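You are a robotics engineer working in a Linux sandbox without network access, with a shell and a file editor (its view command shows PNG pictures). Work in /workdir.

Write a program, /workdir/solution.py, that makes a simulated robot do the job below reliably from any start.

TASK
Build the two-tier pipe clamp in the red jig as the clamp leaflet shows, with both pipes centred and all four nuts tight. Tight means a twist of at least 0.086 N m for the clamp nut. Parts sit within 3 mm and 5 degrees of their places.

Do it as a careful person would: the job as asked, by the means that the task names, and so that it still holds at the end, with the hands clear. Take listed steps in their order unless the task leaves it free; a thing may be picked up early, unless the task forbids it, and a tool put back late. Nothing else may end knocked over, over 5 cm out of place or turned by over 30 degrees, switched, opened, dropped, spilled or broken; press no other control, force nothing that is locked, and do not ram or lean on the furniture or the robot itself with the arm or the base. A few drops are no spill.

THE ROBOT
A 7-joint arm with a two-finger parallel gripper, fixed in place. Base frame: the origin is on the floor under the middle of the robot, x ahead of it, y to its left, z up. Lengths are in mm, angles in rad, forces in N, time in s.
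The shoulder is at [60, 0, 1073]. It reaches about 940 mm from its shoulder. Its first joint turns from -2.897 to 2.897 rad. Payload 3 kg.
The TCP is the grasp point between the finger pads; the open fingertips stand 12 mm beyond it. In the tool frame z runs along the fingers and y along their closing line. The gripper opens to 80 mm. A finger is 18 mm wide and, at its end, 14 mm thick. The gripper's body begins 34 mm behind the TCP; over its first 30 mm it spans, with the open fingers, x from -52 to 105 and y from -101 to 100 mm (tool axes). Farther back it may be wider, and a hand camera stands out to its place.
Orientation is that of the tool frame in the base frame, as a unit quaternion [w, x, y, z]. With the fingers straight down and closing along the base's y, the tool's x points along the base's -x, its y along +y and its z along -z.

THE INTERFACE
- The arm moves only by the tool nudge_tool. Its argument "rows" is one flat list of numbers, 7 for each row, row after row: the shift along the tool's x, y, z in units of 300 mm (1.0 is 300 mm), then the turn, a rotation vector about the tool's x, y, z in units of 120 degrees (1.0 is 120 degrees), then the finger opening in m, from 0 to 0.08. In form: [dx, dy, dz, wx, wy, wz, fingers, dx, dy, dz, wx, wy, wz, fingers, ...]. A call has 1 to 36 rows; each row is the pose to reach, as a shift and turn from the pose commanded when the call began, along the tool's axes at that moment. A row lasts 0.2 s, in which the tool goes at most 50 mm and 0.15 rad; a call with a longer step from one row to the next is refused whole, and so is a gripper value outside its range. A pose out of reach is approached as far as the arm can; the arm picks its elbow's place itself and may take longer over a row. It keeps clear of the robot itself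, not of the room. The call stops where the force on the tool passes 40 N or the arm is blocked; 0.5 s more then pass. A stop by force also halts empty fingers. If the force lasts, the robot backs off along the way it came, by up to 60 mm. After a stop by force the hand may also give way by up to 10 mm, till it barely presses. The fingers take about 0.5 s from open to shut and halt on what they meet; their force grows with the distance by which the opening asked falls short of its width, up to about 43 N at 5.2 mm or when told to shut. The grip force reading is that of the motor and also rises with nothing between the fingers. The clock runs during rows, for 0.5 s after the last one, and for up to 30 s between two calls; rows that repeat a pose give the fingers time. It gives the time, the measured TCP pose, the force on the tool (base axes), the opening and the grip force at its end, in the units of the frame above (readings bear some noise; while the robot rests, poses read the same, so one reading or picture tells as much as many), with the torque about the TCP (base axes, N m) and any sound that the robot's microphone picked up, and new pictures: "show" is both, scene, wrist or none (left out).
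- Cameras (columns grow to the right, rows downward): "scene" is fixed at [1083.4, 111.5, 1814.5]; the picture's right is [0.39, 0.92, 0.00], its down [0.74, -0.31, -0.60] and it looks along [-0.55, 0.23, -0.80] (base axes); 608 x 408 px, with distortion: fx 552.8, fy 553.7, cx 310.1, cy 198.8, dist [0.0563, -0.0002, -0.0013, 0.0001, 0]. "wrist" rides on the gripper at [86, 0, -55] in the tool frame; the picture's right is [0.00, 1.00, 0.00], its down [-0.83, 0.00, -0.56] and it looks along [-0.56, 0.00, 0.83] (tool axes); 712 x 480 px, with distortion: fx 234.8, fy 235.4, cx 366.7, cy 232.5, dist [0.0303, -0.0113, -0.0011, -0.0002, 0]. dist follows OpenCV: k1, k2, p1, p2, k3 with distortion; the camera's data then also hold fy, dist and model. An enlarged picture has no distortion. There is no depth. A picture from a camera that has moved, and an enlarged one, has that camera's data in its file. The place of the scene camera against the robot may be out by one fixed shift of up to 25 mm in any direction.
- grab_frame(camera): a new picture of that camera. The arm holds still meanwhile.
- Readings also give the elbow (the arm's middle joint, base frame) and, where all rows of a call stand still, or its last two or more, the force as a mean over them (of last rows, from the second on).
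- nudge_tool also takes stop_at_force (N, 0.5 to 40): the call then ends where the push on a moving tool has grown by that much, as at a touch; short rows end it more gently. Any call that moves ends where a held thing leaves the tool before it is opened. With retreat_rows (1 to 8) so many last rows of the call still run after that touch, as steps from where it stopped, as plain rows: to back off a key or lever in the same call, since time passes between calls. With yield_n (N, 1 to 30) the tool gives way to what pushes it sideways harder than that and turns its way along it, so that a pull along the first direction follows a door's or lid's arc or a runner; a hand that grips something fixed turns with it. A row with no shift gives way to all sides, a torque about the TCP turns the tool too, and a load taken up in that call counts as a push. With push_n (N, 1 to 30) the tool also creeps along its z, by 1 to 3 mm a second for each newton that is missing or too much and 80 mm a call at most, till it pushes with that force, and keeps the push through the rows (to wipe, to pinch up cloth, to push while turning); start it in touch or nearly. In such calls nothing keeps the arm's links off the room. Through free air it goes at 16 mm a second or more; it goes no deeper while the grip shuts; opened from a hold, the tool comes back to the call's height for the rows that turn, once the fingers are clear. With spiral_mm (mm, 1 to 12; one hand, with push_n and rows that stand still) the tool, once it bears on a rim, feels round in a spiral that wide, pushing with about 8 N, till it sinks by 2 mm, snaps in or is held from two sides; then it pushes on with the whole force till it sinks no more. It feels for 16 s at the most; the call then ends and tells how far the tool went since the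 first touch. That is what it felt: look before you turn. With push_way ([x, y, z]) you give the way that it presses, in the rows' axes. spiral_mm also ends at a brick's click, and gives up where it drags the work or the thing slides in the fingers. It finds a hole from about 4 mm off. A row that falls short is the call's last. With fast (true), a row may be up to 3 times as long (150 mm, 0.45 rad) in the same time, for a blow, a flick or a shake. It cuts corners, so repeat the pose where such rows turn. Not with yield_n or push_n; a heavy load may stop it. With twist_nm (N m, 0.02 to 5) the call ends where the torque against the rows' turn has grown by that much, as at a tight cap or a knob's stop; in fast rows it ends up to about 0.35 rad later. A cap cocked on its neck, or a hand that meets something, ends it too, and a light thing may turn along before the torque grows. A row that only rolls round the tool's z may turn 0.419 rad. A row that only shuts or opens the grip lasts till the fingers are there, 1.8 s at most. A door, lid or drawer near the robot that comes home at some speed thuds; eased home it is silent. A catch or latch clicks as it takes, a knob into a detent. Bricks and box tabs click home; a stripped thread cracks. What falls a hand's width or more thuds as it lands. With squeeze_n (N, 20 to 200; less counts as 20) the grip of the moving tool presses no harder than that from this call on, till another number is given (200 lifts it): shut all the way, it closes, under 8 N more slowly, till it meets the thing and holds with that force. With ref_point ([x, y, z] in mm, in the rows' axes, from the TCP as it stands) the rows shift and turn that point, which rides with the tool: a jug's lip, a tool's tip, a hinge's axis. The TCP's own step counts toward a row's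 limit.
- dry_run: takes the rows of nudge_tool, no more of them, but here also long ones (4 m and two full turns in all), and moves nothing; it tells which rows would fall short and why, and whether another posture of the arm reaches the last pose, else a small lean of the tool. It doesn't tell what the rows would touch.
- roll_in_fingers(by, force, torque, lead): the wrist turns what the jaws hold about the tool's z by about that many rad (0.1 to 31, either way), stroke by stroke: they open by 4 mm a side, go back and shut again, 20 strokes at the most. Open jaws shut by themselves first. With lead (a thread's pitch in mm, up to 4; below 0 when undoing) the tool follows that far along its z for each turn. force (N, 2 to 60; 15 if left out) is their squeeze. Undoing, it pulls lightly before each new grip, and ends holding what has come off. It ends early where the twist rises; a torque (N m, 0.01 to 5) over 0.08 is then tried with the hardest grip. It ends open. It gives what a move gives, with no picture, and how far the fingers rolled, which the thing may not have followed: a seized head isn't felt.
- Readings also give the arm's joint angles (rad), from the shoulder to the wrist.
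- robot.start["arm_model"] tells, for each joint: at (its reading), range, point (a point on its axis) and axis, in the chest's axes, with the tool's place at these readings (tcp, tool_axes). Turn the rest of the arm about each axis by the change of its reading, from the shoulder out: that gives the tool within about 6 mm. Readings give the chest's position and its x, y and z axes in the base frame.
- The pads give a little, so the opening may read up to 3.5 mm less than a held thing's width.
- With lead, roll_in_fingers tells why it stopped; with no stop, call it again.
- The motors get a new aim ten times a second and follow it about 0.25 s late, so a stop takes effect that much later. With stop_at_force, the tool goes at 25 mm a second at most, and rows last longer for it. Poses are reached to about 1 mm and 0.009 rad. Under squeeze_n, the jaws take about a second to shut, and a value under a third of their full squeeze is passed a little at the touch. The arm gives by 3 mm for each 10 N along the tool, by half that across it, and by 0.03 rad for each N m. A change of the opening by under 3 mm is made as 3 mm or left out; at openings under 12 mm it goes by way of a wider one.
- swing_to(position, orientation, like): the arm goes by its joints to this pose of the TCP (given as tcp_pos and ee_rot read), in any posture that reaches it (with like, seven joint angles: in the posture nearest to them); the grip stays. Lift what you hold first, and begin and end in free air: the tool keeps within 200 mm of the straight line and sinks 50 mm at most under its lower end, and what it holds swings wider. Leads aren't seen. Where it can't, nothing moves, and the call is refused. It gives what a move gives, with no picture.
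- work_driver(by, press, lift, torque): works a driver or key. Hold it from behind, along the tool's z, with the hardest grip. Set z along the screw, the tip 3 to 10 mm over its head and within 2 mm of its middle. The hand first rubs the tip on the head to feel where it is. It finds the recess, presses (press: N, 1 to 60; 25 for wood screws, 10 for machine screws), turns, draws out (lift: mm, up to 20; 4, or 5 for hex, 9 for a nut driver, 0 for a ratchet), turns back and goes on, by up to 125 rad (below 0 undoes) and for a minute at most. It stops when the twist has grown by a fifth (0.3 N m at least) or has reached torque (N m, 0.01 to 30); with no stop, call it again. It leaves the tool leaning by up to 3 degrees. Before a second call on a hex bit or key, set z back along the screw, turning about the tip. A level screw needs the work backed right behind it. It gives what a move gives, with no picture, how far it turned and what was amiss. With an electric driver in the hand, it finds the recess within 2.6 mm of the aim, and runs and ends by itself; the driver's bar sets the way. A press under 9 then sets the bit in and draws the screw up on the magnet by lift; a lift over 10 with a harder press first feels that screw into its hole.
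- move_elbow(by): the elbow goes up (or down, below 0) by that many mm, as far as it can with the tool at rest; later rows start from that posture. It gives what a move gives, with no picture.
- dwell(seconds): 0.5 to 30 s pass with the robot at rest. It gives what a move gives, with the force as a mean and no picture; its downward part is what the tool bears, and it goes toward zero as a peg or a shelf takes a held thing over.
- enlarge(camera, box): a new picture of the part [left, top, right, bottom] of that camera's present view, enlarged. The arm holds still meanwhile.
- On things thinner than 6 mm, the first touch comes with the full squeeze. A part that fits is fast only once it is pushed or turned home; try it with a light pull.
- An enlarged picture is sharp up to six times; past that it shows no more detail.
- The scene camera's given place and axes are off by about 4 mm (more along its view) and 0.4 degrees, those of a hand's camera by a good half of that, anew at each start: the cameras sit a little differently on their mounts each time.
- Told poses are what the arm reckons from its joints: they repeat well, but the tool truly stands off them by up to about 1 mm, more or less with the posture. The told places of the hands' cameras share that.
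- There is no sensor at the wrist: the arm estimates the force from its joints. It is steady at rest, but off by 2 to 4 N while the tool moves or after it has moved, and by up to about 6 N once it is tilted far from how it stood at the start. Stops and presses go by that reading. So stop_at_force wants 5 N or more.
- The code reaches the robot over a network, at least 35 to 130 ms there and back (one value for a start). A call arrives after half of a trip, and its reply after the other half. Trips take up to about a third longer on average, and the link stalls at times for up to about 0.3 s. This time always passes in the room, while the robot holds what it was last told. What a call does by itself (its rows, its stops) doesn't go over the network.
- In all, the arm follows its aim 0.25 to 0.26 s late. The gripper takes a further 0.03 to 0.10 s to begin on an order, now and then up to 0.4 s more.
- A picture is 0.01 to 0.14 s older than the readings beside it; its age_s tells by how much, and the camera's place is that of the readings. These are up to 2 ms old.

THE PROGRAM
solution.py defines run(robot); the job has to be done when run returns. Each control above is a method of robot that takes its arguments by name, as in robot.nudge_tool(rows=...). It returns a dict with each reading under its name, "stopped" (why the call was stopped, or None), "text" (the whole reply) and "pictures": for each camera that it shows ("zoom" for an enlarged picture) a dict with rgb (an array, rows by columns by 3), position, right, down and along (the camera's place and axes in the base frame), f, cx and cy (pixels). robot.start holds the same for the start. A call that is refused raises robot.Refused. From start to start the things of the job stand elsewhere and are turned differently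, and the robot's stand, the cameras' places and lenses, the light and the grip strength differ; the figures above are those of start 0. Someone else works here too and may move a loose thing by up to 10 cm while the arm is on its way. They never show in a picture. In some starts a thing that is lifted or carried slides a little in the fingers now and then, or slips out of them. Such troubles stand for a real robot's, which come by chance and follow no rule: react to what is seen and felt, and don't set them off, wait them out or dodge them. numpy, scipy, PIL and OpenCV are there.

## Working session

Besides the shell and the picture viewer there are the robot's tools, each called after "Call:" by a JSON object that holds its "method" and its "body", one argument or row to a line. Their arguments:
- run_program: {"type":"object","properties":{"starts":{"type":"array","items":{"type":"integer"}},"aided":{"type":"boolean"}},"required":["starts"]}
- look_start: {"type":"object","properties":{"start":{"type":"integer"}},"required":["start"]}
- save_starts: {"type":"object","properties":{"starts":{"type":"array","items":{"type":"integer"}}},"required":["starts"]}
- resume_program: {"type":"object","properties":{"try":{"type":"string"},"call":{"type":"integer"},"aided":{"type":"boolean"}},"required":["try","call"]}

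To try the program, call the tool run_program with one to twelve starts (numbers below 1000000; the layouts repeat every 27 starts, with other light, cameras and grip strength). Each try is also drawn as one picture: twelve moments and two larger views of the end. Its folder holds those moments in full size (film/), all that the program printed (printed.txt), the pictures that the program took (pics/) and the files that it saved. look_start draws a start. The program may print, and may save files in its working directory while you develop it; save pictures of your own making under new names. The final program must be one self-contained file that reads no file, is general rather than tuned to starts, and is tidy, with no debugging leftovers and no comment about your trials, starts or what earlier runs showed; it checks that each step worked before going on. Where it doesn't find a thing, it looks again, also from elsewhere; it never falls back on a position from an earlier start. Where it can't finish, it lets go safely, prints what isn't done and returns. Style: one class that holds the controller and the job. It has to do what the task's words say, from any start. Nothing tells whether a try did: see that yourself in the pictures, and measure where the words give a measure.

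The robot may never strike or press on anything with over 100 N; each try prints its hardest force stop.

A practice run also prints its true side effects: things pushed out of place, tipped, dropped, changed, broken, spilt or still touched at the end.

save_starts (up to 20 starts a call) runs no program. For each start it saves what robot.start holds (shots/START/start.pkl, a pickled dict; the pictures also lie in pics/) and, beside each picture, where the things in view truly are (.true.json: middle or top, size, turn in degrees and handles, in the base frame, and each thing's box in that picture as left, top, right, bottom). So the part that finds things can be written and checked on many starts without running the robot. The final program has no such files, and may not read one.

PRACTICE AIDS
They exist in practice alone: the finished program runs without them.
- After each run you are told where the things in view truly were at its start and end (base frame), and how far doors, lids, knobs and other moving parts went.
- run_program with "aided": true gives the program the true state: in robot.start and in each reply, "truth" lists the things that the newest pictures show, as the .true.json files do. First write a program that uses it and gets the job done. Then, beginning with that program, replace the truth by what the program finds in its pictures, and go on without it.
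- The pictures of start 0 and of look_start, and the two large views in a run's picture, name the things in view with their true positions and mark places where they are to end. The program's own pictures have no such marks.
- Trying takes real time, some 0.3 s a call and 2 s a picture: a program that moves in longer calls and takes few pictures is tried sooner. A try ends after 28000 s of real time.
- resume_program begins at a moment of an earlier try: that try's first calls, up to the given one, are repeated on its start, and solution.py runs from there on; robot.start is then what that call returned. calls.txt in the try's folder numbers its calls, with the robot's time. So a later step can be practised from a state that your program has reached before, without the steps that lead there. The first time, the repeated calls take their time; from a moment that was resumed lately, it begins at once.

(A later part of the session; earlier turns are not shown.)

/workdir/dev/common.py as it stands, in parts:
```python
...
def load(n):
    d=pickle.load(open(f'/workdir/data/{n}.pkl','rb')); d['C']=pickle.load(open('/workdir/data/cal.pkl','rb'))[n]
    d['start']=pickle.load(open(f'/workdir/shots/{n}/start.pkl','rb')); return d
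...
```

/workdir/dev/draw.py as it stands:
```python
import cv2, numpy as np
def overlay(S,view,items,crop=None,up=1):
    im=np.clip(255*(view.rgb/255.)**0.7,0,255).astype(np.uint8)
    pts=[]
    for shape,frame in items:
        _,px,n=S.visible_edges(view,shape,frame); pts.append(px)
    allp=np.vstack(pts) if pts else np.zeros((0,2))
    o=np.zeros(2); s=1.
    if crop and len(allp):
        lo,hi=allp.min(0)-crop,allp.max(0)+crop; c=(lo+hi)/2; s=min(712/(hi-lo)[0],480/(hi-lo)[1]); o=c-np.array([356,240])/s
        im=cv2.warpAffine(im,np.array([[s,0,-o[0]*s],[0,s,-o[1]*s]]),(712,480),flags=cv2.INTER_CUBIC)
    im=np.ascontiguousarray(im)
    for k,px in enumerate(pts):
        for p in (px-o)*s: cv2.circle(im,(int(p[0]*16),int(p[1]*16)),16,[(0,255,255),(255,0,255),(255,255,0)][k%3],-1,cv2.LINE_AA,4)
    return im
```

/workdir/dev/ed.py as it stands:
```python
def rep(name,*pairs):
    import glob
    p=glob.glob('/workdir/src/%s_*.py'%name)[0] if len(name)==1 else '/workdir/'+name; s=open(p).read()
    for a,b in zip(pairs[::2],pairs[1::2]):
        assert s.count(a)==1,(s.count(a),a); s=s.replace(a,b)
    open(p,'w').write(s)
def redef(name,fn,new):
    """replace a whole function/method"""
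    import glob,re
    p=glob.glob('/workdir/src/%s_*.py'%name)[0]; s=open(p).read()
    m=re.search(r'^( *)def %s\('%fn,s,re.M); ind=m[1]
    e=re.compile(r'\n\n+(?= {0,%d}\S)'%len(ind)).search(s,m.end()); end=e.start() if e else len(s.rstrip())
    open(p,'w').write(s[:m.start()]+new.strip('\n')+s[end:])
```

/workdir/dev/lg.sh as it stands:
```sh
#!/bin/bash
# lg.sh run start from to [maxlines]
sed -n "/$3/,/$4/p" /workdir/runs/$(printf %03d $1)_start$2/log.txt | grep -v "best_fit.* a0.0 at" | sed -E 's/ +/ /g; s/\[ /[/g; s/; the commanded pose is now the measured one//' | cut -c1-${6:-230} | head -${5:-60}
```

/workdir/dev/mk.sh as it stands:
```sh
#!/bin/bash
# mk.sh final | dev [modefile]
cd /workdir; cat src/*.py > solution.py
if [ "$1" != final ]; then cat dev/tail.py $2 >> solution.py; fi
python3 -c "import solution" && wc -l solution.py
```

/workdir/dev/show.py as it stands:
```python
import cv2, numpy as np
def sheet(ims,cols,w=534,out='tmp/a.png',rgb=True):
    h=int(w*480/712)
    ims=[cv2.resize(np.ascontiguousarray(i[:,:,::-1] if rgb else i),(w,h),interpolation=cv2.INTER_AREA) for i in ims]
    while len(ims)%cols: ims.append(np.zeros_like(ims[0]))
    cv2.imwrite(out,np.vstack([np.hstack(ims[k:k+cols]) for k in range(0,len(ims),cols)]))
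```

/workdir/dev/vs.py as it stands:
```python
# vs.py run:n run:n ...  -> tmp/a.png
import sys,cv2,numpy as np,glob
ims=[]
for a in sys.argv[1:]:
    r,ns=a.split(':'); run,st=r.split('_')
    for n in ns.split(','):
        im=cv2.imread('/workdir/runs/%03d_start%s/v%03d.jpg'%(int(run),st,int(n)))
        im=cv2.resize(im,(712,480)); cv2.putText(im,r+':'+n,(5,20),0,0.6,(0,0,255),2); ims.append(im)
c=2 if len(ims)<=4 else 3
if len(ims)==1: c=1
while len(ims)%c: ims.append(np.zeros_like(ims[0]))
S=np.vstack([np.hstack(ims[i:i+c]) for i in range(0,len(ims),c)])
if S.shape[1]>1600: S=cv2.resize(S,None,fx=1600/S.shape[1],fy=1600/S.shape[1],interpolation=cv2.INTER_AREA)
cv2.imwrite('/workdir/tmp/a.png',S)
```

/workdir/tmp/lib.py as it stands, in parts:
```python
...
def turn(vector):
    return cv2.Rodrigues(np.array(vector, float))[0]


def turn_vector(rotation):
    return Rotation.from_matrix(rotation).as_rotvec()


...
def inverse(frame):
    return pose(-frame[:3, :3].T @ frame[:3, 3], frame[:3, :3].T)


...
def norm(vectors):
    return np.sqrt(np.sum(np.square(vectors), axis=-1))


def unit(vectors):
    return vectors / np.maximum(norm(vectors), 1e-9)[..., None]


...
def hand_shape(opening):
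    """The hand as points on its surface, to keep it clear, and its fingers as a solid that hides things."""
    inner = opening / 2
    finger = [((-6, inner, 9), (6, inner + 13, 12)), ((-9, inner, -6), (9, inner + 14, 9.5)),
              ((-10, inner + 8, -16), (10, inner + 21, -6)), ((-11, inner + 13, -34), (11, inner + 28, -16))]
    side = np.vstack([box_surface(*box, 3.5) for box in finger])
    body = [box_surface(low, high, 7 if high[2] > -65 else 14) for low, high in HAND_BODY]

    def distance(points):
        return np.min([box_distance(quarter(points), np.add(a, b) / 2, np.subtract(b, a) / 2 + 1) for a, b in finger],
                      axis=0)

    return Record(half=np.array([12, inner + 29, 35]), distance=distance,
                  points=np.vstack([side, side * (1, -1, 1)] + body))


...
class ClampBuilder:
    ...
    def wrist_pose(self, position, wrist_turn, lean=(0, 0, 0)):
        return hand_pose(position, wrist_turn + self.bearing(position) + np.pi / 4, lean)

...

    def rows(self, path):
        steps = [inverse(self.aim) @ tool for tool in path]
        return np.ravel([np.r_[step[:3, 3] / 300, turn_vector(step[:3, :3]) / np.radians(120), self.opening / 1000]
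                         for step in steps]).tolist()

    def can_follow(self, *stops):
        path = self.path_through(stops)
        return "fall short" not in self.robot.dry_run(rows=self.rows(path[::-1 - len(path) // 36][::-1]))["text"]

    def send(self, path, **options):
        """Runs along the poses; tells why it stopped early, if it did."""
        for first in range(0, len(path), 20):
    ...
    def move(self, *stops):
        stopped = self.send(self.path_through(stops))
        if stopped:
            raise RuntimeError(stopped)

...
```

```bash
cd /workdir && dev/lg.sh 21 92 SURVEY "DONE 1 " 30; echo; dev/lg.sh 21 92 "DONE 17" ABORTED 400 | grep -v "roll\|TEXT" | head -90
```

```text
 88.3 SURVEY cpu 47.9 {} jig [382.8 425.6 760.5] y173.2 t0.0 board [381.2 426.1 745. ] y-6.8 t0.0
 88.3 green half shell [-240.7 107.6 14.4] y177.5 t0.0 m0.89
 88.3 black half shell [-132.7 100.6 11.5] y0.1 t180.0 m0.91
 88.3 black half shell [-192.8 100.6 11.9] y0.0 t180.0 m0.88
 88.3 black half shell [-301.1 96.6 8.1] y4.8 t17.8 m0.86
 88.3 stud plate [2.5 109.9 62.3] y180.0 t0.0 m0.63
 88.3 thin pipe [192.2 109.2 12.2] y179.9 t0.0 m0.74
 88.3 nut [232.3 145.8 8.5] y56.0 t0.0 m0.68
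 88.3 nut [322.3 90.8 -0.5] y26.1 t0.0 m0.58
 88.3 nut [384.9 -18.6 -0.5] y-52.4 t0.0 m0.72
 88.3 gold spacer plate [196.8 -111.2 14.5] y180.0 t0.0 m0.87
 88.3 gold spacer plate [137. -111.2 14.8] y179.9 t0.0 m0.89
 88.3 silver cover plate [137. -11.4 16.3] y179.9 t0.0 m0.90
 88.3 silver cover plate [196.9 -11.4 16.2] y180.0 t0.0 m0.86
 88.3 nut [138.6 -185.7 -0.5] y33.4 t0.0 m0.62
 88.3 green half shell [-133.3 -110.2 14.5] y179.9 t0.0 m0.88
 88.3 green half shell [-133.1 -5.3 14.3] y-0.1 t180.0 m0.86
 88.3 thick pipe [1.6 -115.3 15.6] y-180.0 t0.0 m0.57
 88.3 green half shell [-253.3 -109.5 14.6] y0.0 t180.0 m0.80
 88.3 black half shell [-247.3 4.4 11.8] y93.6 t0.0 m0.84
 88.3 grasp stud plate [2.5 109.9 62.3] y180.0 t0.0 grip [-10. 0. -39.7] y-180.0 t180.0 w 60 awk 0.0 strain 0.0 lean 0.00 cost 1.7 wt 1.2 cpu 0.0
 93.9 v47 settle stud plate m0.55 d [0. -0.1 -0. ] a0.0 at [396.7 534.8 807.3] y173.2 t0.0
 93.9 grasp stud plate [2.5 109.8 62.3] y-180.0 t0.0 grip [-10. 0. -39.7] y-180.0 t180.0 w 60 awk 0.0 strain 0.0 lean 0.00 cost 0.7 wt 1.2 cpu 0.0
 97.1 felt short 0.2 F [-0.5, 1.3, 2.2]
 99.6 taken gap 59.8 q [0. 1.2 1.2 1.8 -1.3 1.1 -1.4]
 99.6 v48 fit stud plate m0.65 d [0. 0. 0.2] a0.3 at [-10.2 0. -39.4] y-180.0 t179.6
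 102.2 v49 fit stud plate m0.90 d [-0.1 0. -0. ] a0.3 at [-10.4 0. -39.4] y179.9 t179.8
 102.2 v50 fit jig m0.51 d [0.5 -0. -0.6] a0.1 at [383.4 425.6 759.9] y173.3 t0.0
 108.0 felt short 0.3 F [0.3, 1.7, -0.9]
 108.0 lowered [-0.2 -0. 0.7] y0.0 t0.2 fall 0.0 F [0.3, 1.7, -0.9]

 728.5 DONE 17 nut cpu 2.5 real 2448
 728.5 grasp nut [322.3 90.8 -0.1] y26.1 t0.0 grip [2.1 0. 10.3] y-149.5 t168.5 w 17 awk 2.1 strain 0.1 lean 0.20 cost 12.7 wt -0.6 cpu 0.4
 732.6 v151 settle nut m0.02 d [-12.9 -4.6 2.3] a2.4 at [699. 473.4 746.7] y16.9 t0.0
 732.6 SETBACK RuntimeError('the nut was no longer where it had been seen')
 738.5 area v152 [317.3 83.4 -0. ]
 738.5 v153 settle nut m0.65 d [2.5 -0.9 -5.6] a0.7 at [760.8 362. 745.5] y1.1 t0.0
 738.5 v154 settle nut m0.68 d [4.1 2.4 -6.6] a0.1 at [802.8 515. 744.5] y2.4 t0.0
 738.5 grasp nut [384.9 -18.6 -0.1] y-52.4 t0.0 grip [0. 0. 10.5] y-30.0 t180.0 w 17 awk 1.1 strain 1.3 lean 0.00 cost 4.2 wt 0.3 cpu 0.2
 744.7 v155 settle nut m0.76 d [0.4 -0.7 -0.1] a0.2 at [761.6 361.3 744.3] y-59.0 t0.0
 744.7 grasp nut [385.4 -19. -0.5] y-52.2 t0.0 grip [0. 0. 10.5] y-30.0 t180.0 w 17 awk 1.1 strain 1.4 lean 0.00 cost 3.5 wt 0.3 cpu 0.1
 750.0 felt short 0.3 F [-0.6, 1.7, 2.0]
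 752.4 taken gap 16.0 q [0.5 1. -0. 0.9 0. 1.2 -1.1]
 752.4 v156 fit nut m0.73 d [0.1 -0.4 -0.5] a0.4 at [-0.4 -0.4 10.6] y-29.7 t179.8
 755.3 v157 fit nut m0.88 d [0. 0.1 0.3] a0.2 at [-0.3 -0.3 10.9] y-29.7 t179.6
 755.3 v158 fit stud plate m0.64 d [0.3 0.1 -0.2] a0.1 at [383.7 425.9 815. ] y172.6 t0.1
 755.3 v158 best_fit stud plate m0.65 d [-0. -0. 0.] a0.1 at [383.7 425.9 815. ] y172.6 t0.1
 756.8 call nudge_tool {'stop_at_force': 6.0} -> stopped in row 2: the force on the tool changed by as much as was aske t 758.1 tcp [337.0, 453.9, 877.1] F [-0.4, 0.3, 2.0] T [-0.16, -0.03, -0.01] gap 16.0 q7 -1.384
 758.1 felt short 1.4 F [-0.4, 0.3, 2.0]
 758.1 lowered [0. 0.3 7.2] y180.0 t0.2 fall 0 F [-0.4, 0.3, 2.0]
 808.0 v159 best_fit nut m0.71 d [-0.1 0.4 -1. ] a0.9 at [336.6 454.5 862.4] y173.0 t0.2
 873.5 v160 best_fit nut m0.71 d [-0.2 -0.7 0.4] a0.7 at [337. 454. 858.8] y-71.3 t0.3
 885.9 v161 best_fit nut m0.72 d [-0.5 -0.6 0.2] a1.2 at [336.9 454.1 858.6] y-71.9 t0.2
 888.1 DONE 18 nut cpu 5.2 real 3158
 888.1 grasp nut [408.4 138.5 -0.5] y9.2 t0.0 grip [-2.4 0. 12.7] y40.9 t131.7 w 17 awk 12.0 strain 56.6 lean 0.84 cost 82.3 wt 2.3 cpu 1.4
 890.3 DRY would fall short: row 23 (row 23: joint 2 at its end (1 is at the shoulder); short by 9.0 mm and 0.0 rad; another posture of the arm reaches the last pose)
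 890.3 DRY would fall short: row 17 (row 17: joint 2 at its end (1 is at the shoulder); short by 11.0 mm and 0.0 rad; another posture of the arm reaches the last pose)
 890.3 DRY would fall short: row 18 (row 18: joint 2 at its end (1 is at the shoulder); short by 11.0 mm and 0.0 rad; another posture of the arm reaches the last pose)
 890.3 DRY would fall short: row 5, 6, 7, 8, 17 (row 5: the arm is stretched; short by 64.0 mm and 0.052 rad; another posture of the arm reaches the last pose)
 890.3 SETBACK RuntimeError('the hand cannot get at the nut')
 898.5 area v162 [-47.3 23. 0. ]
 898.5 v163 settle nut m0.54 d [0.2 -3.7 -8.9] a0.0 at [344.2 392.3 806.7] y148.7 t90.0
 898.5 v164 settle nut m0.27 d [-0.1 -0.1 -8.3] a56.3 at [361.5 436.8 807.2] y-9.8 t90.0
 914.9 area v165 [0. 115. -0.]
 925.3 area v166 [0. -105. -0.]
 930.3 area v167 [-290. 115. -0.]
 930.3 v168 settle nut m0.31 d [8.8 4. -16.6] a54.9 at [272.1 650.1 739. ] y-60.0 t67.5
 940.6 area v169 [-290. -105. -0.]
 947.6 area v170 [290. 115. 0.]
 947.6 v171 settle nut m0.65 d [4.3 2. -6.4] a0.9 at [802.7 515.3 744.7] y1.9 t0.0
 947.6 SETBACK RuntimeError('the hand cannot get at the nut')
 955.4 area v172 [228.8 122.9 -0. ]
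 955.4 v173 settle nut m0.62 d [5.6 0.4 -6.5] a0.3 at [802.9 515.4 744.6] y2.0 t0.0
 955.4 SETBACK RuntimeError('the hand cannot get at the nut')
 963.9 area v174 [198.2 158.2 -0. ]
 963.9 v175 settle nut m0.27 d [-0.4 10.1 -16.3] a2.0 at [552.8 707.8 739.9] y-166.9 t90.0
 963.9 v176 settle nut m0.16 d [-7.8 -15.7 27.1] a63.7 at [623.2 662.4 782.6] y82.2 t90.0
 963.9 v177 settle nut m0.25 d [-4.8 -0.5 -2.7] a2.9 at [427.5 648.2 752.9] y126.3 t62.3
 974.2 area v178 [290. 115. 0.]
 974.2 v179 settle nut m0.64 d [4.6 2.3 -6.8] a0.9 at [802.9 515.2 744.3] y2.1 t0.0
 974.2 v180 settle nut m0.61 d [8. 3.6 -11.7] a0.9 at [802.8 515.1 744.5] y2.1 t0.0
 982.4 area v181 [0. 115. -0.]
 992.1 area v182 [290. -105. 0.]
1001.8 area v183 [0. -105. -0.]
1007.0 area v184 [-290. 115. -0.]
1007.0 v185 settle nut m0.31 d [6.7 3.8 -14.5] a19.3 at [266.4 651.1 741. ] y99.6 t68.6
1015.7 area v186 [-290. -105. -0.]
1021.7 area v187 [2.5 0.2 15.4]
1021.7 v188 settle nut m0.48 d [2.1 -0.5 3.6] a40.0 at [313.6 396.6 819.2] y-17.2 t81.6
1037.5 area v189 [-400. -150. -0.]
1043.4 area v190 [-140. -150. -0.]
1048.6 area v191 [140. -150. 0.]
1054.2 area v192 [400. -150. 0.]
1064.2 area v193 [400. -0. 0.]
1064.2 v194 settle nut m0.58 d [3. 3.2 -6.9] a1.8 at [803.2 514.5 744.2] y2.1 t0.0
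1064.2 v195 settle nut m0.58 d [4.6 6.2 -11.7] a1.9 at [803.2 514.4 744.5] y61.9 t0.0
1064.2 v196 settle nut m0.27 d [-6.6 0.8 18. ] a0.9 at [812.5 319. 774.2] y91.3 t86.4
1077.0 area v197 [140. -0. 0.]
1081.8 area v198 [-140. 0. -0.]
1081.8 v199 settle nut m0.08 d [-0.5 0.1 -0.3] a5.3 at [407.6 463.4 750.7] y75.3 t42.1
1081.8 v200 settle nut m0.71 d [1. 0.2 1.4] a179.2 at [375.6 379.5 757. ] y173.5 t90.0
1081.8 v201 settle nut m0.76 d [-6.3 1.1 1.2] a0.6 at [375.5 379.6 756.7] y-5.0 t90.0
1087.0 area v202 [-400. 0. -0.]
1092.9 felt short 0.0 F [1.4, 1.6, -0.1]
1092.9 area v203 [-400. 170. -0.]
1099.5 felt short 0.0 F [1.3, 2.4, 1.7]
1099.5 area v204 [-140. 170. 0.]
1099.5 v205 settle nut m0.47 d [-1.7 -4.6 16.3] a5.2 at [297.6 693. 772.5] y154.8 t64.1
1099.5 v206 settle nut m0.21 d [10. 4.9 -18.7] a24.4 at [431.5 695.9 736.8] y120.1 t90.0
1099.5 v207 settle nut m0.32 d [-1.2 -3.4 19.9] a6.9 at [392.2 697.9 775.5] y-171.1 t81.7
1111.8 area v208 [140. 170. -0.]
1111.8 v209 settle nut m0.29 d [8.1 7. 3.1] a3.5 at [558.6 706.4 759.3] y-106.5 t83.4
1111.8 v210 settle nut m0.26 d [1.6 6.6 -12.9] a33.1 at [541.8 715.3 742.7] y78.5 t84.9
1121.0 area v211 [400. 170. -0.]
1121.0 v212 settle nut m0.69 d [1.4 -0. -5.8] a25.0 at [803.6 514.8 745.3] y1.7 t0.0
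1121.0 SETBACK RuntimeError('the hand cannot get at the nut')
1129.7 area v213 [324.6 169.9 -0. ]
1129.7 v214 settle nut m0.66 d [3.9 0.9 -6.1] a0.0 at [803. 515. 745.] y2.0 t0.0
1129.7 v215 settle nut m0.22 d [-4.7 11.5 -14.6] a0.5 at [547.2 696. 736.4] y14.9 t0.0
1129.7 v216 settle nut m0.68 d [6.9 1.6 -11.2] a0.1 at [803. 515. 745.] y1.9 t0.0
1129.7 v217 settle nut m0.19 d [4.1 -10.8 13.5] a0.2 at [542. 691.7 769.7] y-75.8 t90.0
```

```bash
cd /workdir && grep -n "723\.\|724\." runs/021_start85/calls.txt | cut -c1-600; python3 dev/vs.py 21_85:161,162; ls runs/021_start85/ | head -20; ls runs/021_start85/film; grep -c DRY runs/021_*/log.txt; grep -h "area v" runs/021_start85/log.txt | head -12
```

```text
536:536 723.3 s nudge_tool
537:537 724.7 s nudge_tool
calls.txt
film
film.png
log.txt
pics
printed.txt
solution.py
survey.pkl
v001.jpg
v001.pkl
v002.jpg
v002.pkl
v003.jpg
v004.jpg
v004.pkl
v005.jpg
v005.pkl
v006.jpg
v006.pkl
v007.jpg
00_0s.png
01_38s.png
02_72s.png
03_96s.png
04_134s.png
05_190s.png
06_261s.png
07_360s.png
08_582s.png
09_738s.png
10_911s.png
11_1044s.png
runs/021_start106/log.txt:4
runs/021_start84/log.txt:16
runs/021_start85/log.txt:4
runs/021_start86/log.txt:0
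runs/021_start89/log.txt:0
runs/021_start90/log.txt:8
runs/021_start92/log.txt:4
runs/021_start93/log.txt:8
runs/021_start95/log.txt:4
runs/021_start96/log.txt:16
runs/021_start97/log.txt:0
runs/021_start99/log.txt:16
   8.7  area v3 [-290.  115.    0.]
  20.8  area v10 [ -0. 115.   0.]
  44.1  area v21 [290. 115.  -0.]
  67.7  area v39 [ 290. -105.    0.]
  76.6  area v48 [   0. -105.   -0.]
  82.6  area v52 [-290. -105.   -0.]
```

View /workdir/runs/021_start85/film.png

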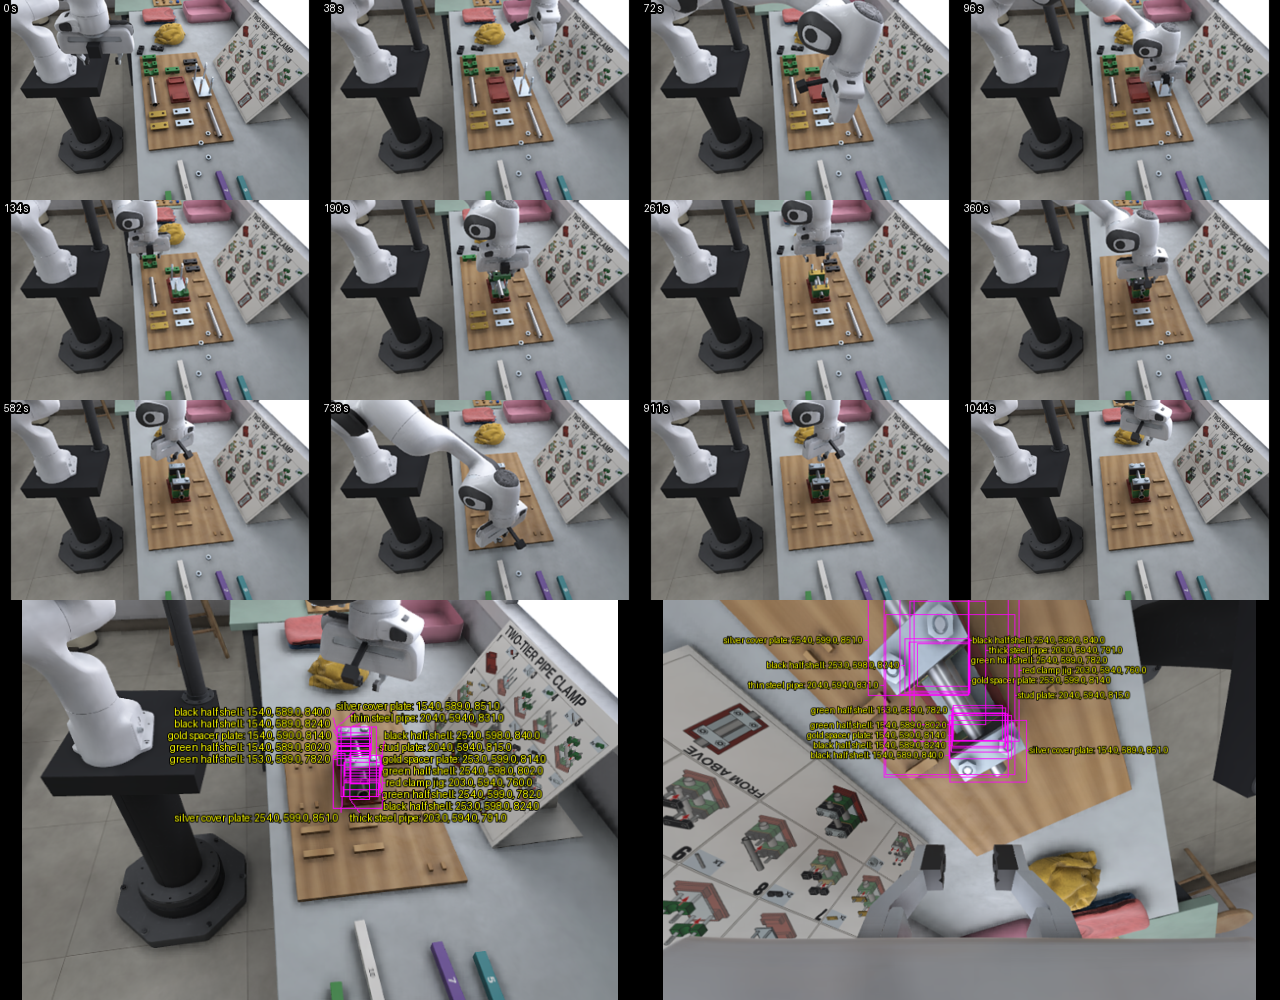

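View /workdir/tmp/a.png

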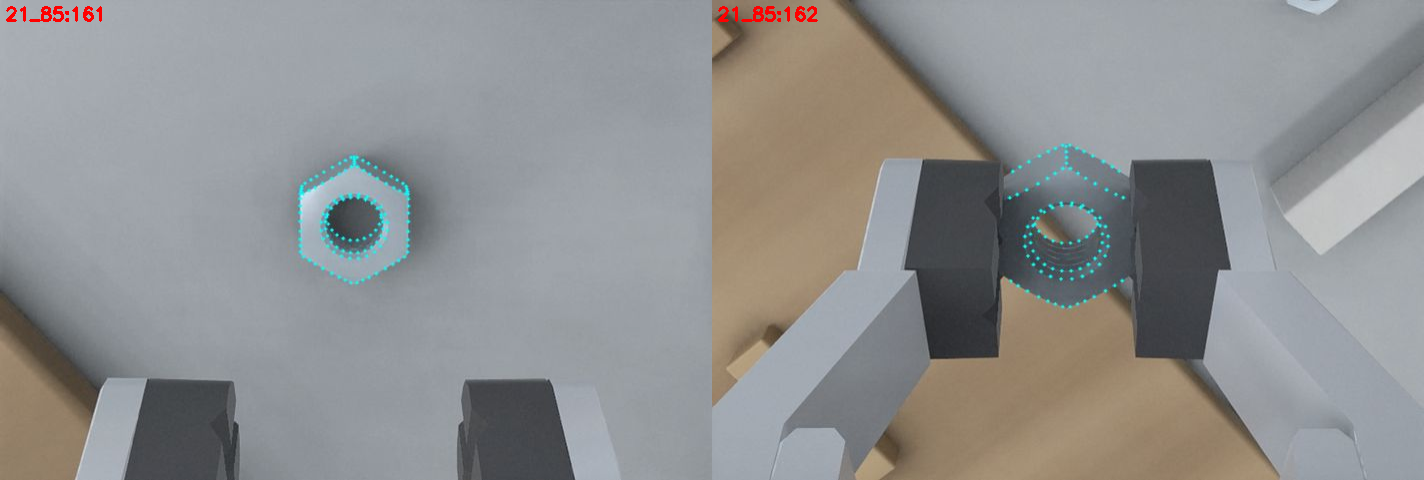

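```bash
cd /workdir && cat dev/common.py; grep -h DRY runs/021_start{106,85,90,93,95,96,99}/log.txt | cut -c1-170 | awk 'NR%4==1'; python3 -c "
import pickle
d=pickle.load(open('shots/0/start.pkl','rb')); print(d['arm_model'])"
```

```text
import sys,pickle,time,glob,os; sys.path.insert(0,'/workdir/dev'); sys.path.insert(0,'/workdir/tmp')
os.environ['OMP_NUM_THREADS']=os.environ['OPENBLAS_NUM_THREADS']='1'
src=''.join(open(f).read() for f in sorted(glob.glob('/workdir/src/*.py')))
if not os.path.exists('/workdir/tmp/lib.py') or open('/workdir/tmp/lib.py').read()!=src: open('/workdir/tmp/lib.py','w').write(src)
import numpy as np, lib as S, cv2
from lib import *
from draw import overlay
from show import sheet
cv2.setNumThreads(1)
np.set_printoptions(precision=2,suppress=True,linewidth=200)
def load(n):
    d=pickle.load(open(f'/workdir/data/{n}.pkl','rb')); d['C']=pickle.load(open('/workdir/data/cal.pkl','rb'))[n]
    d['start']=pickle.load(open(f'/workdir/shots/{n}/start.pkl','rb')); return d
BYNAME={s.name:s for s in KINDS+[JIG,BOARD,PALM]}
def loadv(run,start,n):
    d=pickle.load(open('/workdir/runs/%03d_start%d/v%03d.pkl'%(run,start,n),'rb')); return unpack(d)
def unpack(d):
    c=d['camera']; rgb=cv2.imdecode(d['png'],1)
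    v=make_view(dict(rgb=rgb,position=c[:3,3],right=c[:3,0],down=c[:3,1],along=c[:3,2],f=d['focal'][0],fy=d['focal'][1],cx=d['centre'][0]+.5,cy=d['centre'][1]+.5))
    v.screens=[thing_at(BYNAME[k] if isinstance(k,str) else hand_shape(round(k)),f) for k,f in d['screens'] if k!='support']
    if v.screens and not any(k=='palm' for k,f in d['screens']): v.screens.insert(1,thing_at(PALM,v.screens[0].frame@pose(Z*-54)))
    v.shape=BYNAME.get(d['shape']); v.guess=d['guess']; v.result=d['result']; return v
def builder(run,start,built=0):
    d=pickle.load(open('/workdir/runs/%03d_start%d/survey.pkl'%(run,start),'rb'))
    b=ClampBuilder(Record(start=pickle.load(open('/workdir/shots/%d/start.pkl'%(start%27),'rb'))))
    b.board,b.jig=thing_at(BOARD,d['board']),thing_at(JIG,d['jig']); b.clamp=d['jig']@IN_JIG; b.clutter=d['clutter'].astype(float); b.correction=d['correction']
    b.loose=[thing_at(BYNAME[n],f,m) for n,f,m in d['loose']]; b.note_supports()
    for s in STEPS[:built]:
        p=[x for x in b.loose if x.shape is s.shape]
        if p and s.shape is not NUT: b.forget(min(p,key=lambda x:-x.frame[2,2]*s.frame[2,2]))
        b.built.append(s)
    return b
def mapimg(b):
    im=cv2.applyColorMap(np.clip(b.clutter*3,0,255).astype(np.uint8),cv2.COLORMAP_JET)[:,:,::-1].copy(); im[b.clutter==0]=200
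    for t in b.things():
        p=((local(b.board.frame,corners(t.shape,t.frame))[:,:2]+MAP_HALF)/CELL).astype(np.int32); cv2.polylines(im,[cv2.convexHull(p)],1,(0,0,0))
    cv2.circle(im,tuple(((local(b.board.frame,b.shoulder)[:2]+MAP_HALF)/CELL).astype(int)),400,(255,255,255))
    return im[::-1]
   5.5    DRY would fall short: row 22 (row 22: the arm would meet the robot's body; short by 2.0 mm and 0.681 rad; another posture of the arm reaches the last pose)
   5.5    DRY would fall short: row 22 (row 22: the arm would meet the robot's body; short by 2.0 mm and 0.785 rad; another posture of the arm reaches the last pose)
 142.6    DRY would fall short: row 9, 15, 16, 17, 18 (row 9: the arm would meet the robot's body; short by 31.0 mm and 0.052 rad; no clear posture reaches the last pose 
 144.0    DRY would fall short: row 24, 25, 26, 27, 28, 29, 30, 31, 32, 33, 34, 35 (row 24: the arm would meet the robot's body; short by 5.0 mm and 1.902 rad; another po
   5.7    DRY would fall short: row 22 (row 22: the arm would meet the robot's body; short by 2.0 mm and 0.873 rad; another posture of the arm reaches the last pose)
 148.8    DRY would fall short: row 23, 24, 25, 26, 27, 28, 29, 30 (row 23: the arm would meet the robot's body; short by 6.0 mm and 2.723 rad; another posture of the arm
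 658.6    DRY would fall short: row 23, 24, 25, 26, 27, 28, 29, 30, 31, 32 (row 23: joint 7 at its end (1 is at the shoulder); short by 0.0 mm and 0.873 rad; another post
 959.3    DRY would fall short: row 23, 24, 25, 26, 27, 28, 29, 30, 31 (row 23: the arm is stretched; short by 10.0 mm and 3.91 rad; another posture of the arm reaches th
 960.8    DRY would fall short: row 23, 24, 25, 26, 27, 28, 29, 30, 31 (row 23: joint 7 at its end (1 is at the shoulder); short by 1.0 mm and 0.576 rad; another posture 
 996.7    DRY would fall short: row 22, 23, 24 (row 22: the arm would meet the robot's body; short by 2.0 mm and 1.082 rad; another posture of the arm reaches the last po
 996.7    DRY would fall short: row 22, 23, 24 (row 22: the arm would meet the robot's body; short by 2.0 mm and 1.082 rad; another posture of the arm reaches the last po
   5.4    DRY would fall short: row 22 (row 22: the arm would meet the robot's body; short by 2.0 mm and 0.628 rad; another posture of the arm reaches the last pose)
 421.6    DRY would fall short: row 22, 23, 24, 25, 26, 27, 28, 29, 30, 31 (row 22: the arm is stretched; short by 7.0 mm and 4.643 rad; another posture of the arm reache
 932.6    DRY would fall short: row 23, 24, 25, 26, 27, 28, 29, 30 (row 23: joint 7 at its end (1 is at the shoulder); short by 4.0 mm and 1.71 rad; another posture of th
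 932.6    DRY would fall short: row 23, 24, 25, 26, 27, 28, 29, 30 (row 23: joint 7 at its end (1 is at the shoulder); short by 4.0 mm and 1.71 rad; another posture of th
{'at': [0.56444, -0.27262, 0.00297, 2.52008, 0.00087, 0.89413, 0.56584], 'range': [[-2.86234, 2.86234], [-1.72788, 1.72788], [-2.86234, 2.86234], [0.10472, 3.03687], [-2.86234, 2.86234], [-0.57596, 3.12414], [-3.64774, 2.07694]], 'point': [[60.0, 0.0, 0.0], [60.0, 0.0, 0.0], [-11.9, -45.5, 304.3], [55.1, -2.8, 326.5], [351.2, 185.7, 150.4], [351.2, 185.7, 150.4], [425.5, 233.0, 43.4]], 'axis': [[0.0, 0.0, 1.0], [-0.535, 0.8449, 0.0], [-0.2275, -0.1441, 0.963], [-0.5374, 0.8433, -0.0008], [0.6578, 0.4186, -0.6262], [-0.5369, 0.8437, -0.0001], [0.0001, -0.0001, -1.0]], 'slides': [False, False, False, False, False, False, False], 'tcp': [425.5, 232.9, -56.6], 'tool_axes': [[-1.0, -0.001, -0.0001], [-0.001, 1.0, -0.0001], [0.0001, -0.0001, -1.0]]}
```

```bash
cd /workdir && python3 - <<'E'
import sys; sys.path.insert(0,'dev')
from ed import *
redef('f','rows','''
    def rows(self, path):
        """The poses as rows for the robot; a turn is counted on past a half turn."""
        rows, turned = [], np.zeros(3)
        for step in inverse(self.aim) @ np.array(path):
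            short = turn_vector(step[:3, :3])
            ways = np.array([short, short - 2 * np.pi * unit(short)])
            turned = ways[norm(ways - turned).argmin()]
            rows += np.r_[step[:3, 3] / 300, turned / np.radians(120), self.opening / 1000].tolist()
        return rows
''')
rep('e','((-6, inner, 9), (6, inner + 13, 12))','((-8.5, inner, 9), (8.5, inner + 13.5, 12))')
E
cat > dev/m_dry.py <<'E'
def MODE(b,log):
    p=b.aim[:3,3]
    b.move(b.wrist_pose(p,-2.4))
    for w in (0,1,1.8,2.4,2.8,3.1):
        for lean in ((0,0,0),(0.4,0,0),(0,-0.6,0)):
            print(w,lean,b.can_follow(b.wrist_pose(p+(-100,200,0),w,lean)),end='; ')
E
dev/mk.sh dev dev/m_dry.py; dev/lg.sh 21 99 "DONE 10" "DONE 11" 60 200; echo; dev/lg.sh 21 106 "DONE 17" "lowered" 40 200;  echo; dev/lg.sh 21 97 "DONE 16" "lowered" 40 200
```

```text
1652 solution.py
 414.1 DONE 10 black half shell cpu 1.8 real 886
 414.1 grasp thin pipe [189.6 111.8 12.9] y0.1 t0.0 grip [26. 6.9 21.4] y12.2 t154.7 w 18 awk 16.8 strain 1.6 lean 0.44 cost 41.6 wt 1.5 cpu 6.1
 421.6 DRY would fall short: row 22, 23, 24, 25, 26, 27, 28, 29, 30, 31 (row 22: the arm is stretched; short by 7.0 mm and 4.643 rad; another posture of the arm reaches the last pose)
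 421.6 DRY would fall short: row 22, 23, 24, 25, 26, 27, 28, 29, 30, 31, 32, 33, 34 (row 22: joint 7 at its end (1 is at the shoulder); short by 0.0 mm and 1.309 rad; another posture of the arm reache
 421.6 DRY would fall short: row 24, 25, 26, 27, 28, 29, 30, 31, 32, 33 (row 24: the arm is stretched; short by 4.0 mm and 4.817 rad; another posture of the arm reaches the last pose)
 421.6 DRY would fall short: row 13, 14, 15, 16, 17, 18, 19 (row 13: joint 7 at its end (1 is at the shoulder); short by 0.0 mm and 1.117 rad; another posture of the arm reaches the last pose)
 421.6 grasp thin pipe [189.6 111.8 12.9] y0.1 t0.0 grip [-26.5 -6.6 20.8] y-168.6 t155.9 w 18 awk 19.7 strain 1.6 lean 0.42 cost 44.3 wt -1.6 cpu 5.9
 431.1 v145 settle thin pipe m0.78 d [0.1 0.2 -0.3] a0.0 at [568.7 714.7 756.2] y-1.5 t0.0
 431.1 grasp thin pipe [189.6 112. 12.6] y0.1 t0.0 grip [-26.2 -7.4 21.1] y-167.1 t155.3 w 18 awk 19.8 strain 1.6 lean 0.43 cost 44.5 wt -1.6 cpu 6.1
 441.3 call nudge_tool {'stop_at_force': 8.0} -> stopped in row 4: the force on the tool changed by as much as was aske t 443.2 tcp [536.2, 713.2, 768.0] F [-0.2, -1.4, 2.5] T [0.02, 0.08, 0.3] gap 28
 443.2 felt short 1.3 F [-0.2, -1.4, 2.5]
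 445.2 SETBACK RuntimeError('the fingers missed the thin pipe')
 447.4 grasp thin pipe [189.6 112. 12.6] y0.1 t0.0 grip [-26.9 -2.2 22.5] y-176.2 t155.7 w 18 awk 23.8 strain 1.6 lean 0.42 cost 47.7 wt -1.8 cpu 6.0
 455.8 v146 settle thin pipe m0.79 d [0. -0. -0.] a0.2 at [568.7 714.6 756.2] y-1.3 t0.0
 455.8 v146 best_fit thin pipe m0.79 d [1.7 0.2 -0.9] a0.2 at [568.6 714.6 756.2] y-1.3 t0.0
 455.8 grasp thin pipe [189.6 111.9 12.6] y0.3 t0.0 grip [-26.9 -2.2 22.4] y-176.2 t155.6 w 18 awk 22.9 strain 1.6 lean 0.42 cost 46.9 wt -1.8 cpu 6.0
 464.9 felt short 0.8 F [-0.1, -2.2, 2.5]
 467.4 taken gap 17.3 q [1. 1.1 -0.1 1. -0.2 0.7 1.1]
 467.4 v147 fit thin pipe m0.05 d [-1.2 -0.1 -4.3] a2.7 at [-28. -0.1 19.3] y180.0 t155.8
 467.4 v147 best_fit thin pipe m0.53 d [2.9 0.1 6.7] a8.5 at [-25. -0.1 26. ] y-179.9 t149.3
 467.4 set down [-196. -56. 14.5] y30.0 t0.0 cpu 0.0
 472.9 felt short 0.0 F [-1.2, -1.0, 1.7]
 473.9 SETBACK RuntimeError('the thin pipe could not be fitted as it was held')
 475.9 grasp thin pipe [-196. -55.9 13.5] y30.1 t0.0 grip [-12. 0. 6.] y180.0 t180.0 w 18 awk 0.6 strain 0.0 lean 0.00 cost 2.2 wt -1.7 cpu 0.3
 478.9 v148 settle thin pipe m0.59 d [0.5 -2.8 -0.5] a0.1 at [179. 555. 756.6] y28.3 t0.0
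 478.9 v148 best_fit thin pipe m0.59 d [0.2 0.1 0.2] a0.1 at [179. 555. 756.6] y28.3 t0.0
 478.9 grasp thin pipe [-195.4 -58.6 13. ] y29.9 t0.0 grip [-12. -0. 6.] y180.0 t180.0 w 18 awk 0.6 strain 0.0 lean 0.00 cost 1.7 wt -1.7 cpu 0.2
 484.5 felt short 0.4 F [2.2, -1.0, 0.8]
 486.9 taken gap 17.3 q [1.4 0.3 -0. 2.2 0. 0.7 0.9]
 486.9 v149 fit thin pipe m0.70 d [-1.1 0.3 -0.7] a0.2 at [-12.4 0.3 4.7] y179.9 t179.8
 488.8 v150 fit thin pipe m0.66 d [-0.8 -0.4 -0.1] a0.3 at [-12.1 -0.1 4.6] y179.9 t180.0
 488.8 v151 fit stud plate m0.63 d [0.2 0.3 0.8] a0.0 at [376.2 609.8 814.4] y178.4 t0.0
 494.8 felt short 0.5 F [-0.3, 1.3, -0.4]
 494.8 lowered [-0.3 -0.1 0.8] y179.7 t0.3 fall 0.0 F [-0.3, 1.3, -0.4]
 499.6 v152 fit stud plate m0.67 d [-1.1 0.2 -0.1] a0.2 at [375.1 610. 814.3] y178.3 t0.1
 499.6 v153 best_fit thin pipe m0.55 d [-10.6 0.5 -1.1] a0.1 at [376.5 610.1 830.2] y178.2 t0.0
 499.6 seating -1.3636638380935826
 505.4 felt short 0.6 F [1.4, -0.6, 2.2]
 514.4 v154 fit stud plate m0.68 d [-0.3 0.3 0.2] a0.1 at [374.9 610.3 814.5] y178.3 t0.1
 514.4 v155 best_fit thin pipe m0.46 d [-11.3 -0.2 -1.2] a0.3 at [375.6 609.7 830.3] y178.1 t0.0
 514.4 seating -0.6875465452309397
 514.4 DONE 11 thin pipe cpu 36.3 real 1102

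 784.1 DONE 17 nut cpu 7.1 real 2688
 784.1 grasp nut [366.4 -15.3 -0.4] y-34.3 t0.0 grip [4.9 0. 11. ] y-90.0 t159.3 w 17 awk 3.3 strain 1.6 lean 0.36 cost 15.6 wt -0.5 cpu 4.6
 792.9 v156 settle nut m0.65 d [0.6 -1.7 0.1] a0.1 at [626.9 630.9 744.5] y-26.3 t0.0
 792.9 grasp nut [366.9 -16.8 -0.5] y-34.2 t0.0 grip [4.7 0. 11. ] y-90.1 t159.6 w 17 awk 3.3 strain 1.6 lean 0.36 cost 14.5 wt -0.5 cpu 5.2
 801.0 felt short 0.7 F [2.6, 0.3, -0.7]
 803.4 taken gap 16.0 q [0.8 1.1 0.1 1. 0.1 0.8 -0.3]
 803.4 v157 fit nut m0.57 d [-0.2 -0.3 -0.5] a0.1 at [4.6 -0.3 10.9] y-90.1 t159.7
 803.4 v157 best_fit nut m0.57 d [-0. -0. 0.] a0.1 at [4.6 -0.3 10.9] y-90.0 t159.7
 803.4 set down [266. -98. 9.5] y-30.0 t0.0 cpu 0.1
 807.4 felt short 0.4 F [2.5, -1.1, 0.0]
 808.2 SETBACK RuntimeError('the nut could not be fitted as it was held')
 810.3 grasp nut [266.6 -97.8 8.5] y-30.2 t0.0 grip [0. 0. 10.5] y-90.0 t180.0 w 17 awk 1.1 strain 0.0 lean 0.00 cost 2.9 wt -0.4 cpu 0.2
 813.0 v158 settle nut m0.80 d [-0.8 -0.1 0.4] a0.2 at [537.9 537. 753.7] y-22.1 t0.0
 813.0 grasp nut [265.9 -97.5 8.5] y-30.0 t0.0 grip [0. 0. 10.5] y-90.0 t180.0 w 17 awk 1.1 strain 0.0 lean 0.00 cost 2.2 wt -0.4 cpu 0.1
 815.7 felt short 0.2 F [0.8, -0.3, 0.2]
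 818.3 taken gap 16.0 q [0.8 0.7 0. 1.5 -0. 1. -0.3]
 818.3 v159 fit nut m0.63 d [0.6 0. 0.1] a0.4 at [1. 0. 10.8] y-89.7 t179.8
 822.0 v160 fit nut m0.66 d [-0.9 0.3 2.4] a0.7 at [0. 0.3 13.2] y-90.1 t179.6
 822.0 v161 fit stud plate m0.55 d [-0. -1.1 0.9] a0.5 at [263.1 607.9 815.9] y6.0 t0.1
 822.0 v161 best_fit stud plate m0.57 d [-0.1 0. -0. ] a0.1 at [263. 607.9 815.9] y6.0 t0.1
 822.0 set down [238. -70. 9.5] y30.0 t0.0 cpu 0.1
 827.1 felt short 0.0 F [-0.7, 0.0, 2.1]
 828.1 SETBACK RuntimeError('the nut could not be fitted as it was held')
 830.2 grasp nut [238.4 -69.9 8.5] y30.0 t0.0 grip [0. 0. 10.5] y-90.0 t180.0 w 17 awk 1.1 strain 0.0 lean 0.00 cost 2.2 wt 0.5 cpu 0.1
 832.4 v162 settle nut m0.83 d [0.5 -0.8 0.4] a0.1 at [507.5 560. 753.8] y37.8 t0.0
 832.4 grasp nut [238.7 -70.5 8.5] y29.9 t0.0 grip [0. 0. 10.5] y-90.0 t180.0 w 17 awk 1.1 strain 0.0 lean 0.00 cost 2.2 wt 0.5 cpu 0.1
 835.1 felt short 0.4 F [-1.1, -0.5, -1.5]
 837.5 taken gap 16.0 q [0.7 0.7 0.2 1.5 -0.2 1. -1.2]
 837.5 v163 fit nut m0.82 d [0. -0.2 -0.2] a0.2 at [0.1 -0.2 10.5] y-90.1 t179.9
 839.3 v164 fit nut m0.64 d [0.5 0. -0.2] a0.3 at [0.6 -0.1 10.2] y-90.3 t179.6
 839.3 v165 fit stud plate m0.55 d [0. 0.1 0. ] a0.1 at [263.1 607.9 815.9] y5.9 t0.1
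 843.0 call nudge_tool {'stop_at_force': 6.0} -> stopped in row 2: the force on the tool changed by as much as was aske t 844.3 tcp [314.6, 591.0, 877.1] F [0.4, 0.8, 0.7] T [0.07, -0.06, -0.02] gap 1
 844.3 felt short 0.6 F [0.4, 0.8, 0.7]
 844.3 lowered [0.2 0.2 7. ] y60.2 t0.1 fall 0 F [0.4, 0.8, 0.7]

 559.0 DONE 16 nut cpu 2.4 real 1853
 559.0 grasp nut [333.4 111.5 -5.1] y11.2 t17.1 grip [-6. 0. 13.3] y27.0 t177.3 w 17 awk 14.0 strain 0.0 lean 0.26 cost 27.7 wt 2.2 cpu 4.1
 567.2 v142 settle nut m0.75 d [-1.8 -2.2 4.5] a17.1 at [609.7 575.5 744.3] y10.8 t0.0
 567.2 grasp nut [331.8 109.2 -0.5] y13.1 t0.0 grip [-2.1 -0. 10.3] y30.5 t168.5 w 17 awk 2.1 strain 0.0 lean 0.20 cost 11.9 wt 2.3 cpu 0.3
 572.6 felt short 0.2 F [-0.7, -0.8, -1.0]
 575.2 taken gap 16.1 q [0.4 1. 0.6 1.2 -0.7 0.9 -2.7]
 575.2 v143 fit nut m0.78 d [0.5 0.2 -0.4] a0.3 at [-1.2 0.2 10. ] y30.4 t168.6
 575.2 set down [266. 42. 9.5] y0.0 t0.0 cpu 0.1
 578.7 felt short 0.2 F [1.1, -0.3, -0.4]
 579.7 SETBACK RuntimeError('the nut could not be fitted as it was held')
 581.8 grasp nut [266.1 41.2 8.5] y-0.1 t0.0 grip [0. 0. 10.5] y30.0 t180.0 w 17 awk 1.1 strain 0.0 lean 0.00 cost 2.9 wt 2.0 cpu 0.1
 584.3 v144 settle nut m0.87 d [-0.3 0.2 0.2] a0.1 at [541.1 510.4 753.6] y-2.3 t0.0
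 584.3 grasp nut [265.6 41.3 8.5] y0.0 t0.0 grip [0. -0. 10.5] y30.0 t180.0 w 17 awk 1.1 strain 0.0 lean 0.00 cost 2.2 wt 2.0 cpu 0.1
 589.3 felt short 0.0 F [-0.1, 0.2, -0.8]
 591.7 taken gap 16.1 q [0.3 0.8 0.7 1.5 -0.5 1. -2.5]
 591.7 v145 fit nut m0.81 d [0.5 -0.1 -0.7] a0.1 at [-0.2 -0.1 10.5] y29.9 t179.9
 594.2 v146 fit nut m0.83 d [-0.4 0.2 2.1] a0.5 at [-0.6 0.1 12.5] y29.8 t179.5
 594.2 v147 fit stud plate m0.59 d [-0.2 -1.3 -0.1] a0.1 at [275.7 477.7 815.4] y177.6 t0.1
 594.2 set down [182. 70. 9.5] y-60.0 t0.0 cpu 0.2
 597.2 call nudge_tool {'stop_at_force': 6.0} -> stopped in row 3: the force on the tool changed by as much as was aske t 598.8 tcp [459.1, 541.4, 766.9] F [1.1, 1.5, 0.7] T [0.02, 0.26, 0.08] gap 16.
 598.8 felt short 0.0 F [1.1, 1.5, 0.7]
 599.8 SETBACK RuntimeError('the nut could not be fitted as it was held')
 601.9 grasp nut [182. 69.3 8.5] y-60.0 t0.0 grip [0. 0. 10.5] y30.0 t180.0 w 17 awk 1.1 strain 0.0 lean 0.00 cost 2.2 wt 0.9 cpu 0.1
 604.1 v148 settle nut m0.90 d [-0.3 -0.3 0.1] a0.1 at [458.2 541.4 753.5] y-62.4 t0.0
 604.1 grasp nut [181.6 69.1 8.5] y-60.1 t0.0 grip [0. 0. 10.5] y30.0 t180.0 w 17 awk 1.1 strain 0.0 lean 0.00 cost 2.2 wt 0.9 cpu 0.2
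 609.1 felt short 0.5 F [0.3, 0.9, 0.5]
 611.5 taken gap 16.1 q [0.5 0.6 0.5 1.7 -0.4 0.9 -1.4]
 611.5 v149 fit nut m0.80 d [-0.1 -0.3 -0.4] a0.3 at [-0.2 -0.3 10.1] y29.9 t179.7
 613.3 v150 fit nut m0.79 d [0.1 0.2 0.7] a0.1 at [-0.1 -0.1 10.8] y29.8 t179.6
 613.3 v151 fit stud plate m0.52 d [-0. 0. -0.1] a0.1 at [275.7 477.7 815.3] y177.6 t0.1
 617.1 call nudge_tool {'stop_at_force': 6.0} -> stopped in row 2: the force on the tool changed by as much as was aske t 618.4 tcp [326.6, 497.9, 877.0] F [0.4, 1.2, 0.1] T [0.14, -0.05, 0.09] gap 16
 618.4 felt short 1.4 F [0.4, 1.2, 0.1]
 618.4 lowered [-0.1 -0. 6.9] y120.4 t0.4 fall 0 F [0.4, 1.2, 0.1]
```

Call:
{"method": "run_program", "body": {
  "starts": [84]
}}

```text
start 84: the program ran to its end; ended at 4 s after 19 calls; force stops 0; side effects: none; picture: runs/022_start84/film.png
truly, at the start (base frame, mm): red clamp jig middle [250.0, 650.0, 760.0], turned 6.0 degrees; stud plate middle [239.0, 760.0, 807.0], turned 6.0 degrees; green half shell middle [126.0, 537.0, 759.0], turned 6.0 degrees; green half shell middle [-55.0, 759.0, 759.0], turned -116.0 degrees; thick steel pipe middle [261.0, 536.0, 761.0], turned -85.0 degrees; green half shell middle [6.0, 516.0, 759.0], turned 6.0 degrees; green half shell middle [116.0, 632.0, 759.0], turned 6.0 degrees; gold spacer plate middle [395.0, 554.0, 759.0], turned 6.0 degrees; gold spacer plate middle [454.0, 560.0, 759.0], turned 6.0 degrees; black half shell middle [-10.0, 664.0, 757.0], turned 145.0 degrees; black half shell middle [-95.0, 470.0, 748.0], turned 8.0 degrees; thin steel pipe middle [428.0, 778.0, 758.0], turned 96.0 degrees; black half shell middle [106.0, 737.0, 757.0], turned 6.0 degrees; black half shell middle [46.0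, 731.0, 757.0], turned 6.0 degrees; silver cover plate middle [385.0, 653.0, 760.0], turned 6.0 degrees; silver cover plate middle [445.0, 659.0, 760.0], turned 6.0 degrees
truly, at the end (base frame, mm): red clamp jig middle [250.0, 650.0, 760.0], turned 6.0 degrees; stud plate middle [239.0, 760.0, 807.0], turned 6.0 degrees; green half shell middle [126.0, 537.0, 759.0], turned 6.0 degrees; green half shell middle [-55.0, 759.0, 759.0], turned -116.0 degrees; thick steel pipe middle [261.0, 536.0, 761.0], turned -85.0 degrees; green half shell middle [6.0, 516.0, 759.0], turned 6.0 degrees; green half shell middle [116.0, 632.0, 759.0], turned 6.0 degrees; gold spacer plate middle [395.0, 554.0, 759.0], turned 6.0 degrees; gold spacer plate middle [454.0, 560.0, 759.0], turned 6.0 degrees; black half shell middle [-10.0, 664.0, 757.0], turned 145.0 degrees; black half shell middle [-95.0, 470.0, 748.0], turned 8.0 degrees; thin steel pipe middle [428.0, 778.0, 758.0], turned 96.0 degrees; black half shell middle [106.0, 737.0, 757.0], turned 6.0 degrees; black half shell middle [46.0, 731.0, 757.0], turned 6.0 degrees; silver cover plate middle [385.0, 653.0, 760.0], turned 6.0 degrees; silver cover plate middle [445.0, 659.0, 760.0], turned 6.0 degrees
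0 (0, 0, 0) True; 0 (0.4, 0, 0) True; 0 (0, -0.6, 0) True; 1 (0, 0, 0) True; 1 (0.4, 0, 0) True; 1 (0, -0.6, 0) True; 1.8 (0, 0, 0) True; 1.8 (0.4, 0, 0) True; 1.8 (0, -0.6, 0) True; 2.4 (0, 0, 0) True; 2.4 (0.4, 0, 0) True; 2.4 (0, -0.6, 0) True; 2.8 (0, 0, 0) True; 2.8 (0.4, 0, 0) True; 2.8 (0, -0.6, 0) True; 3.1 (0, 0, 0) True; 3.1 (0.4, 0, 0) True; 3.1 (0, -0.6, 0) True; built 0 real 4 []
```

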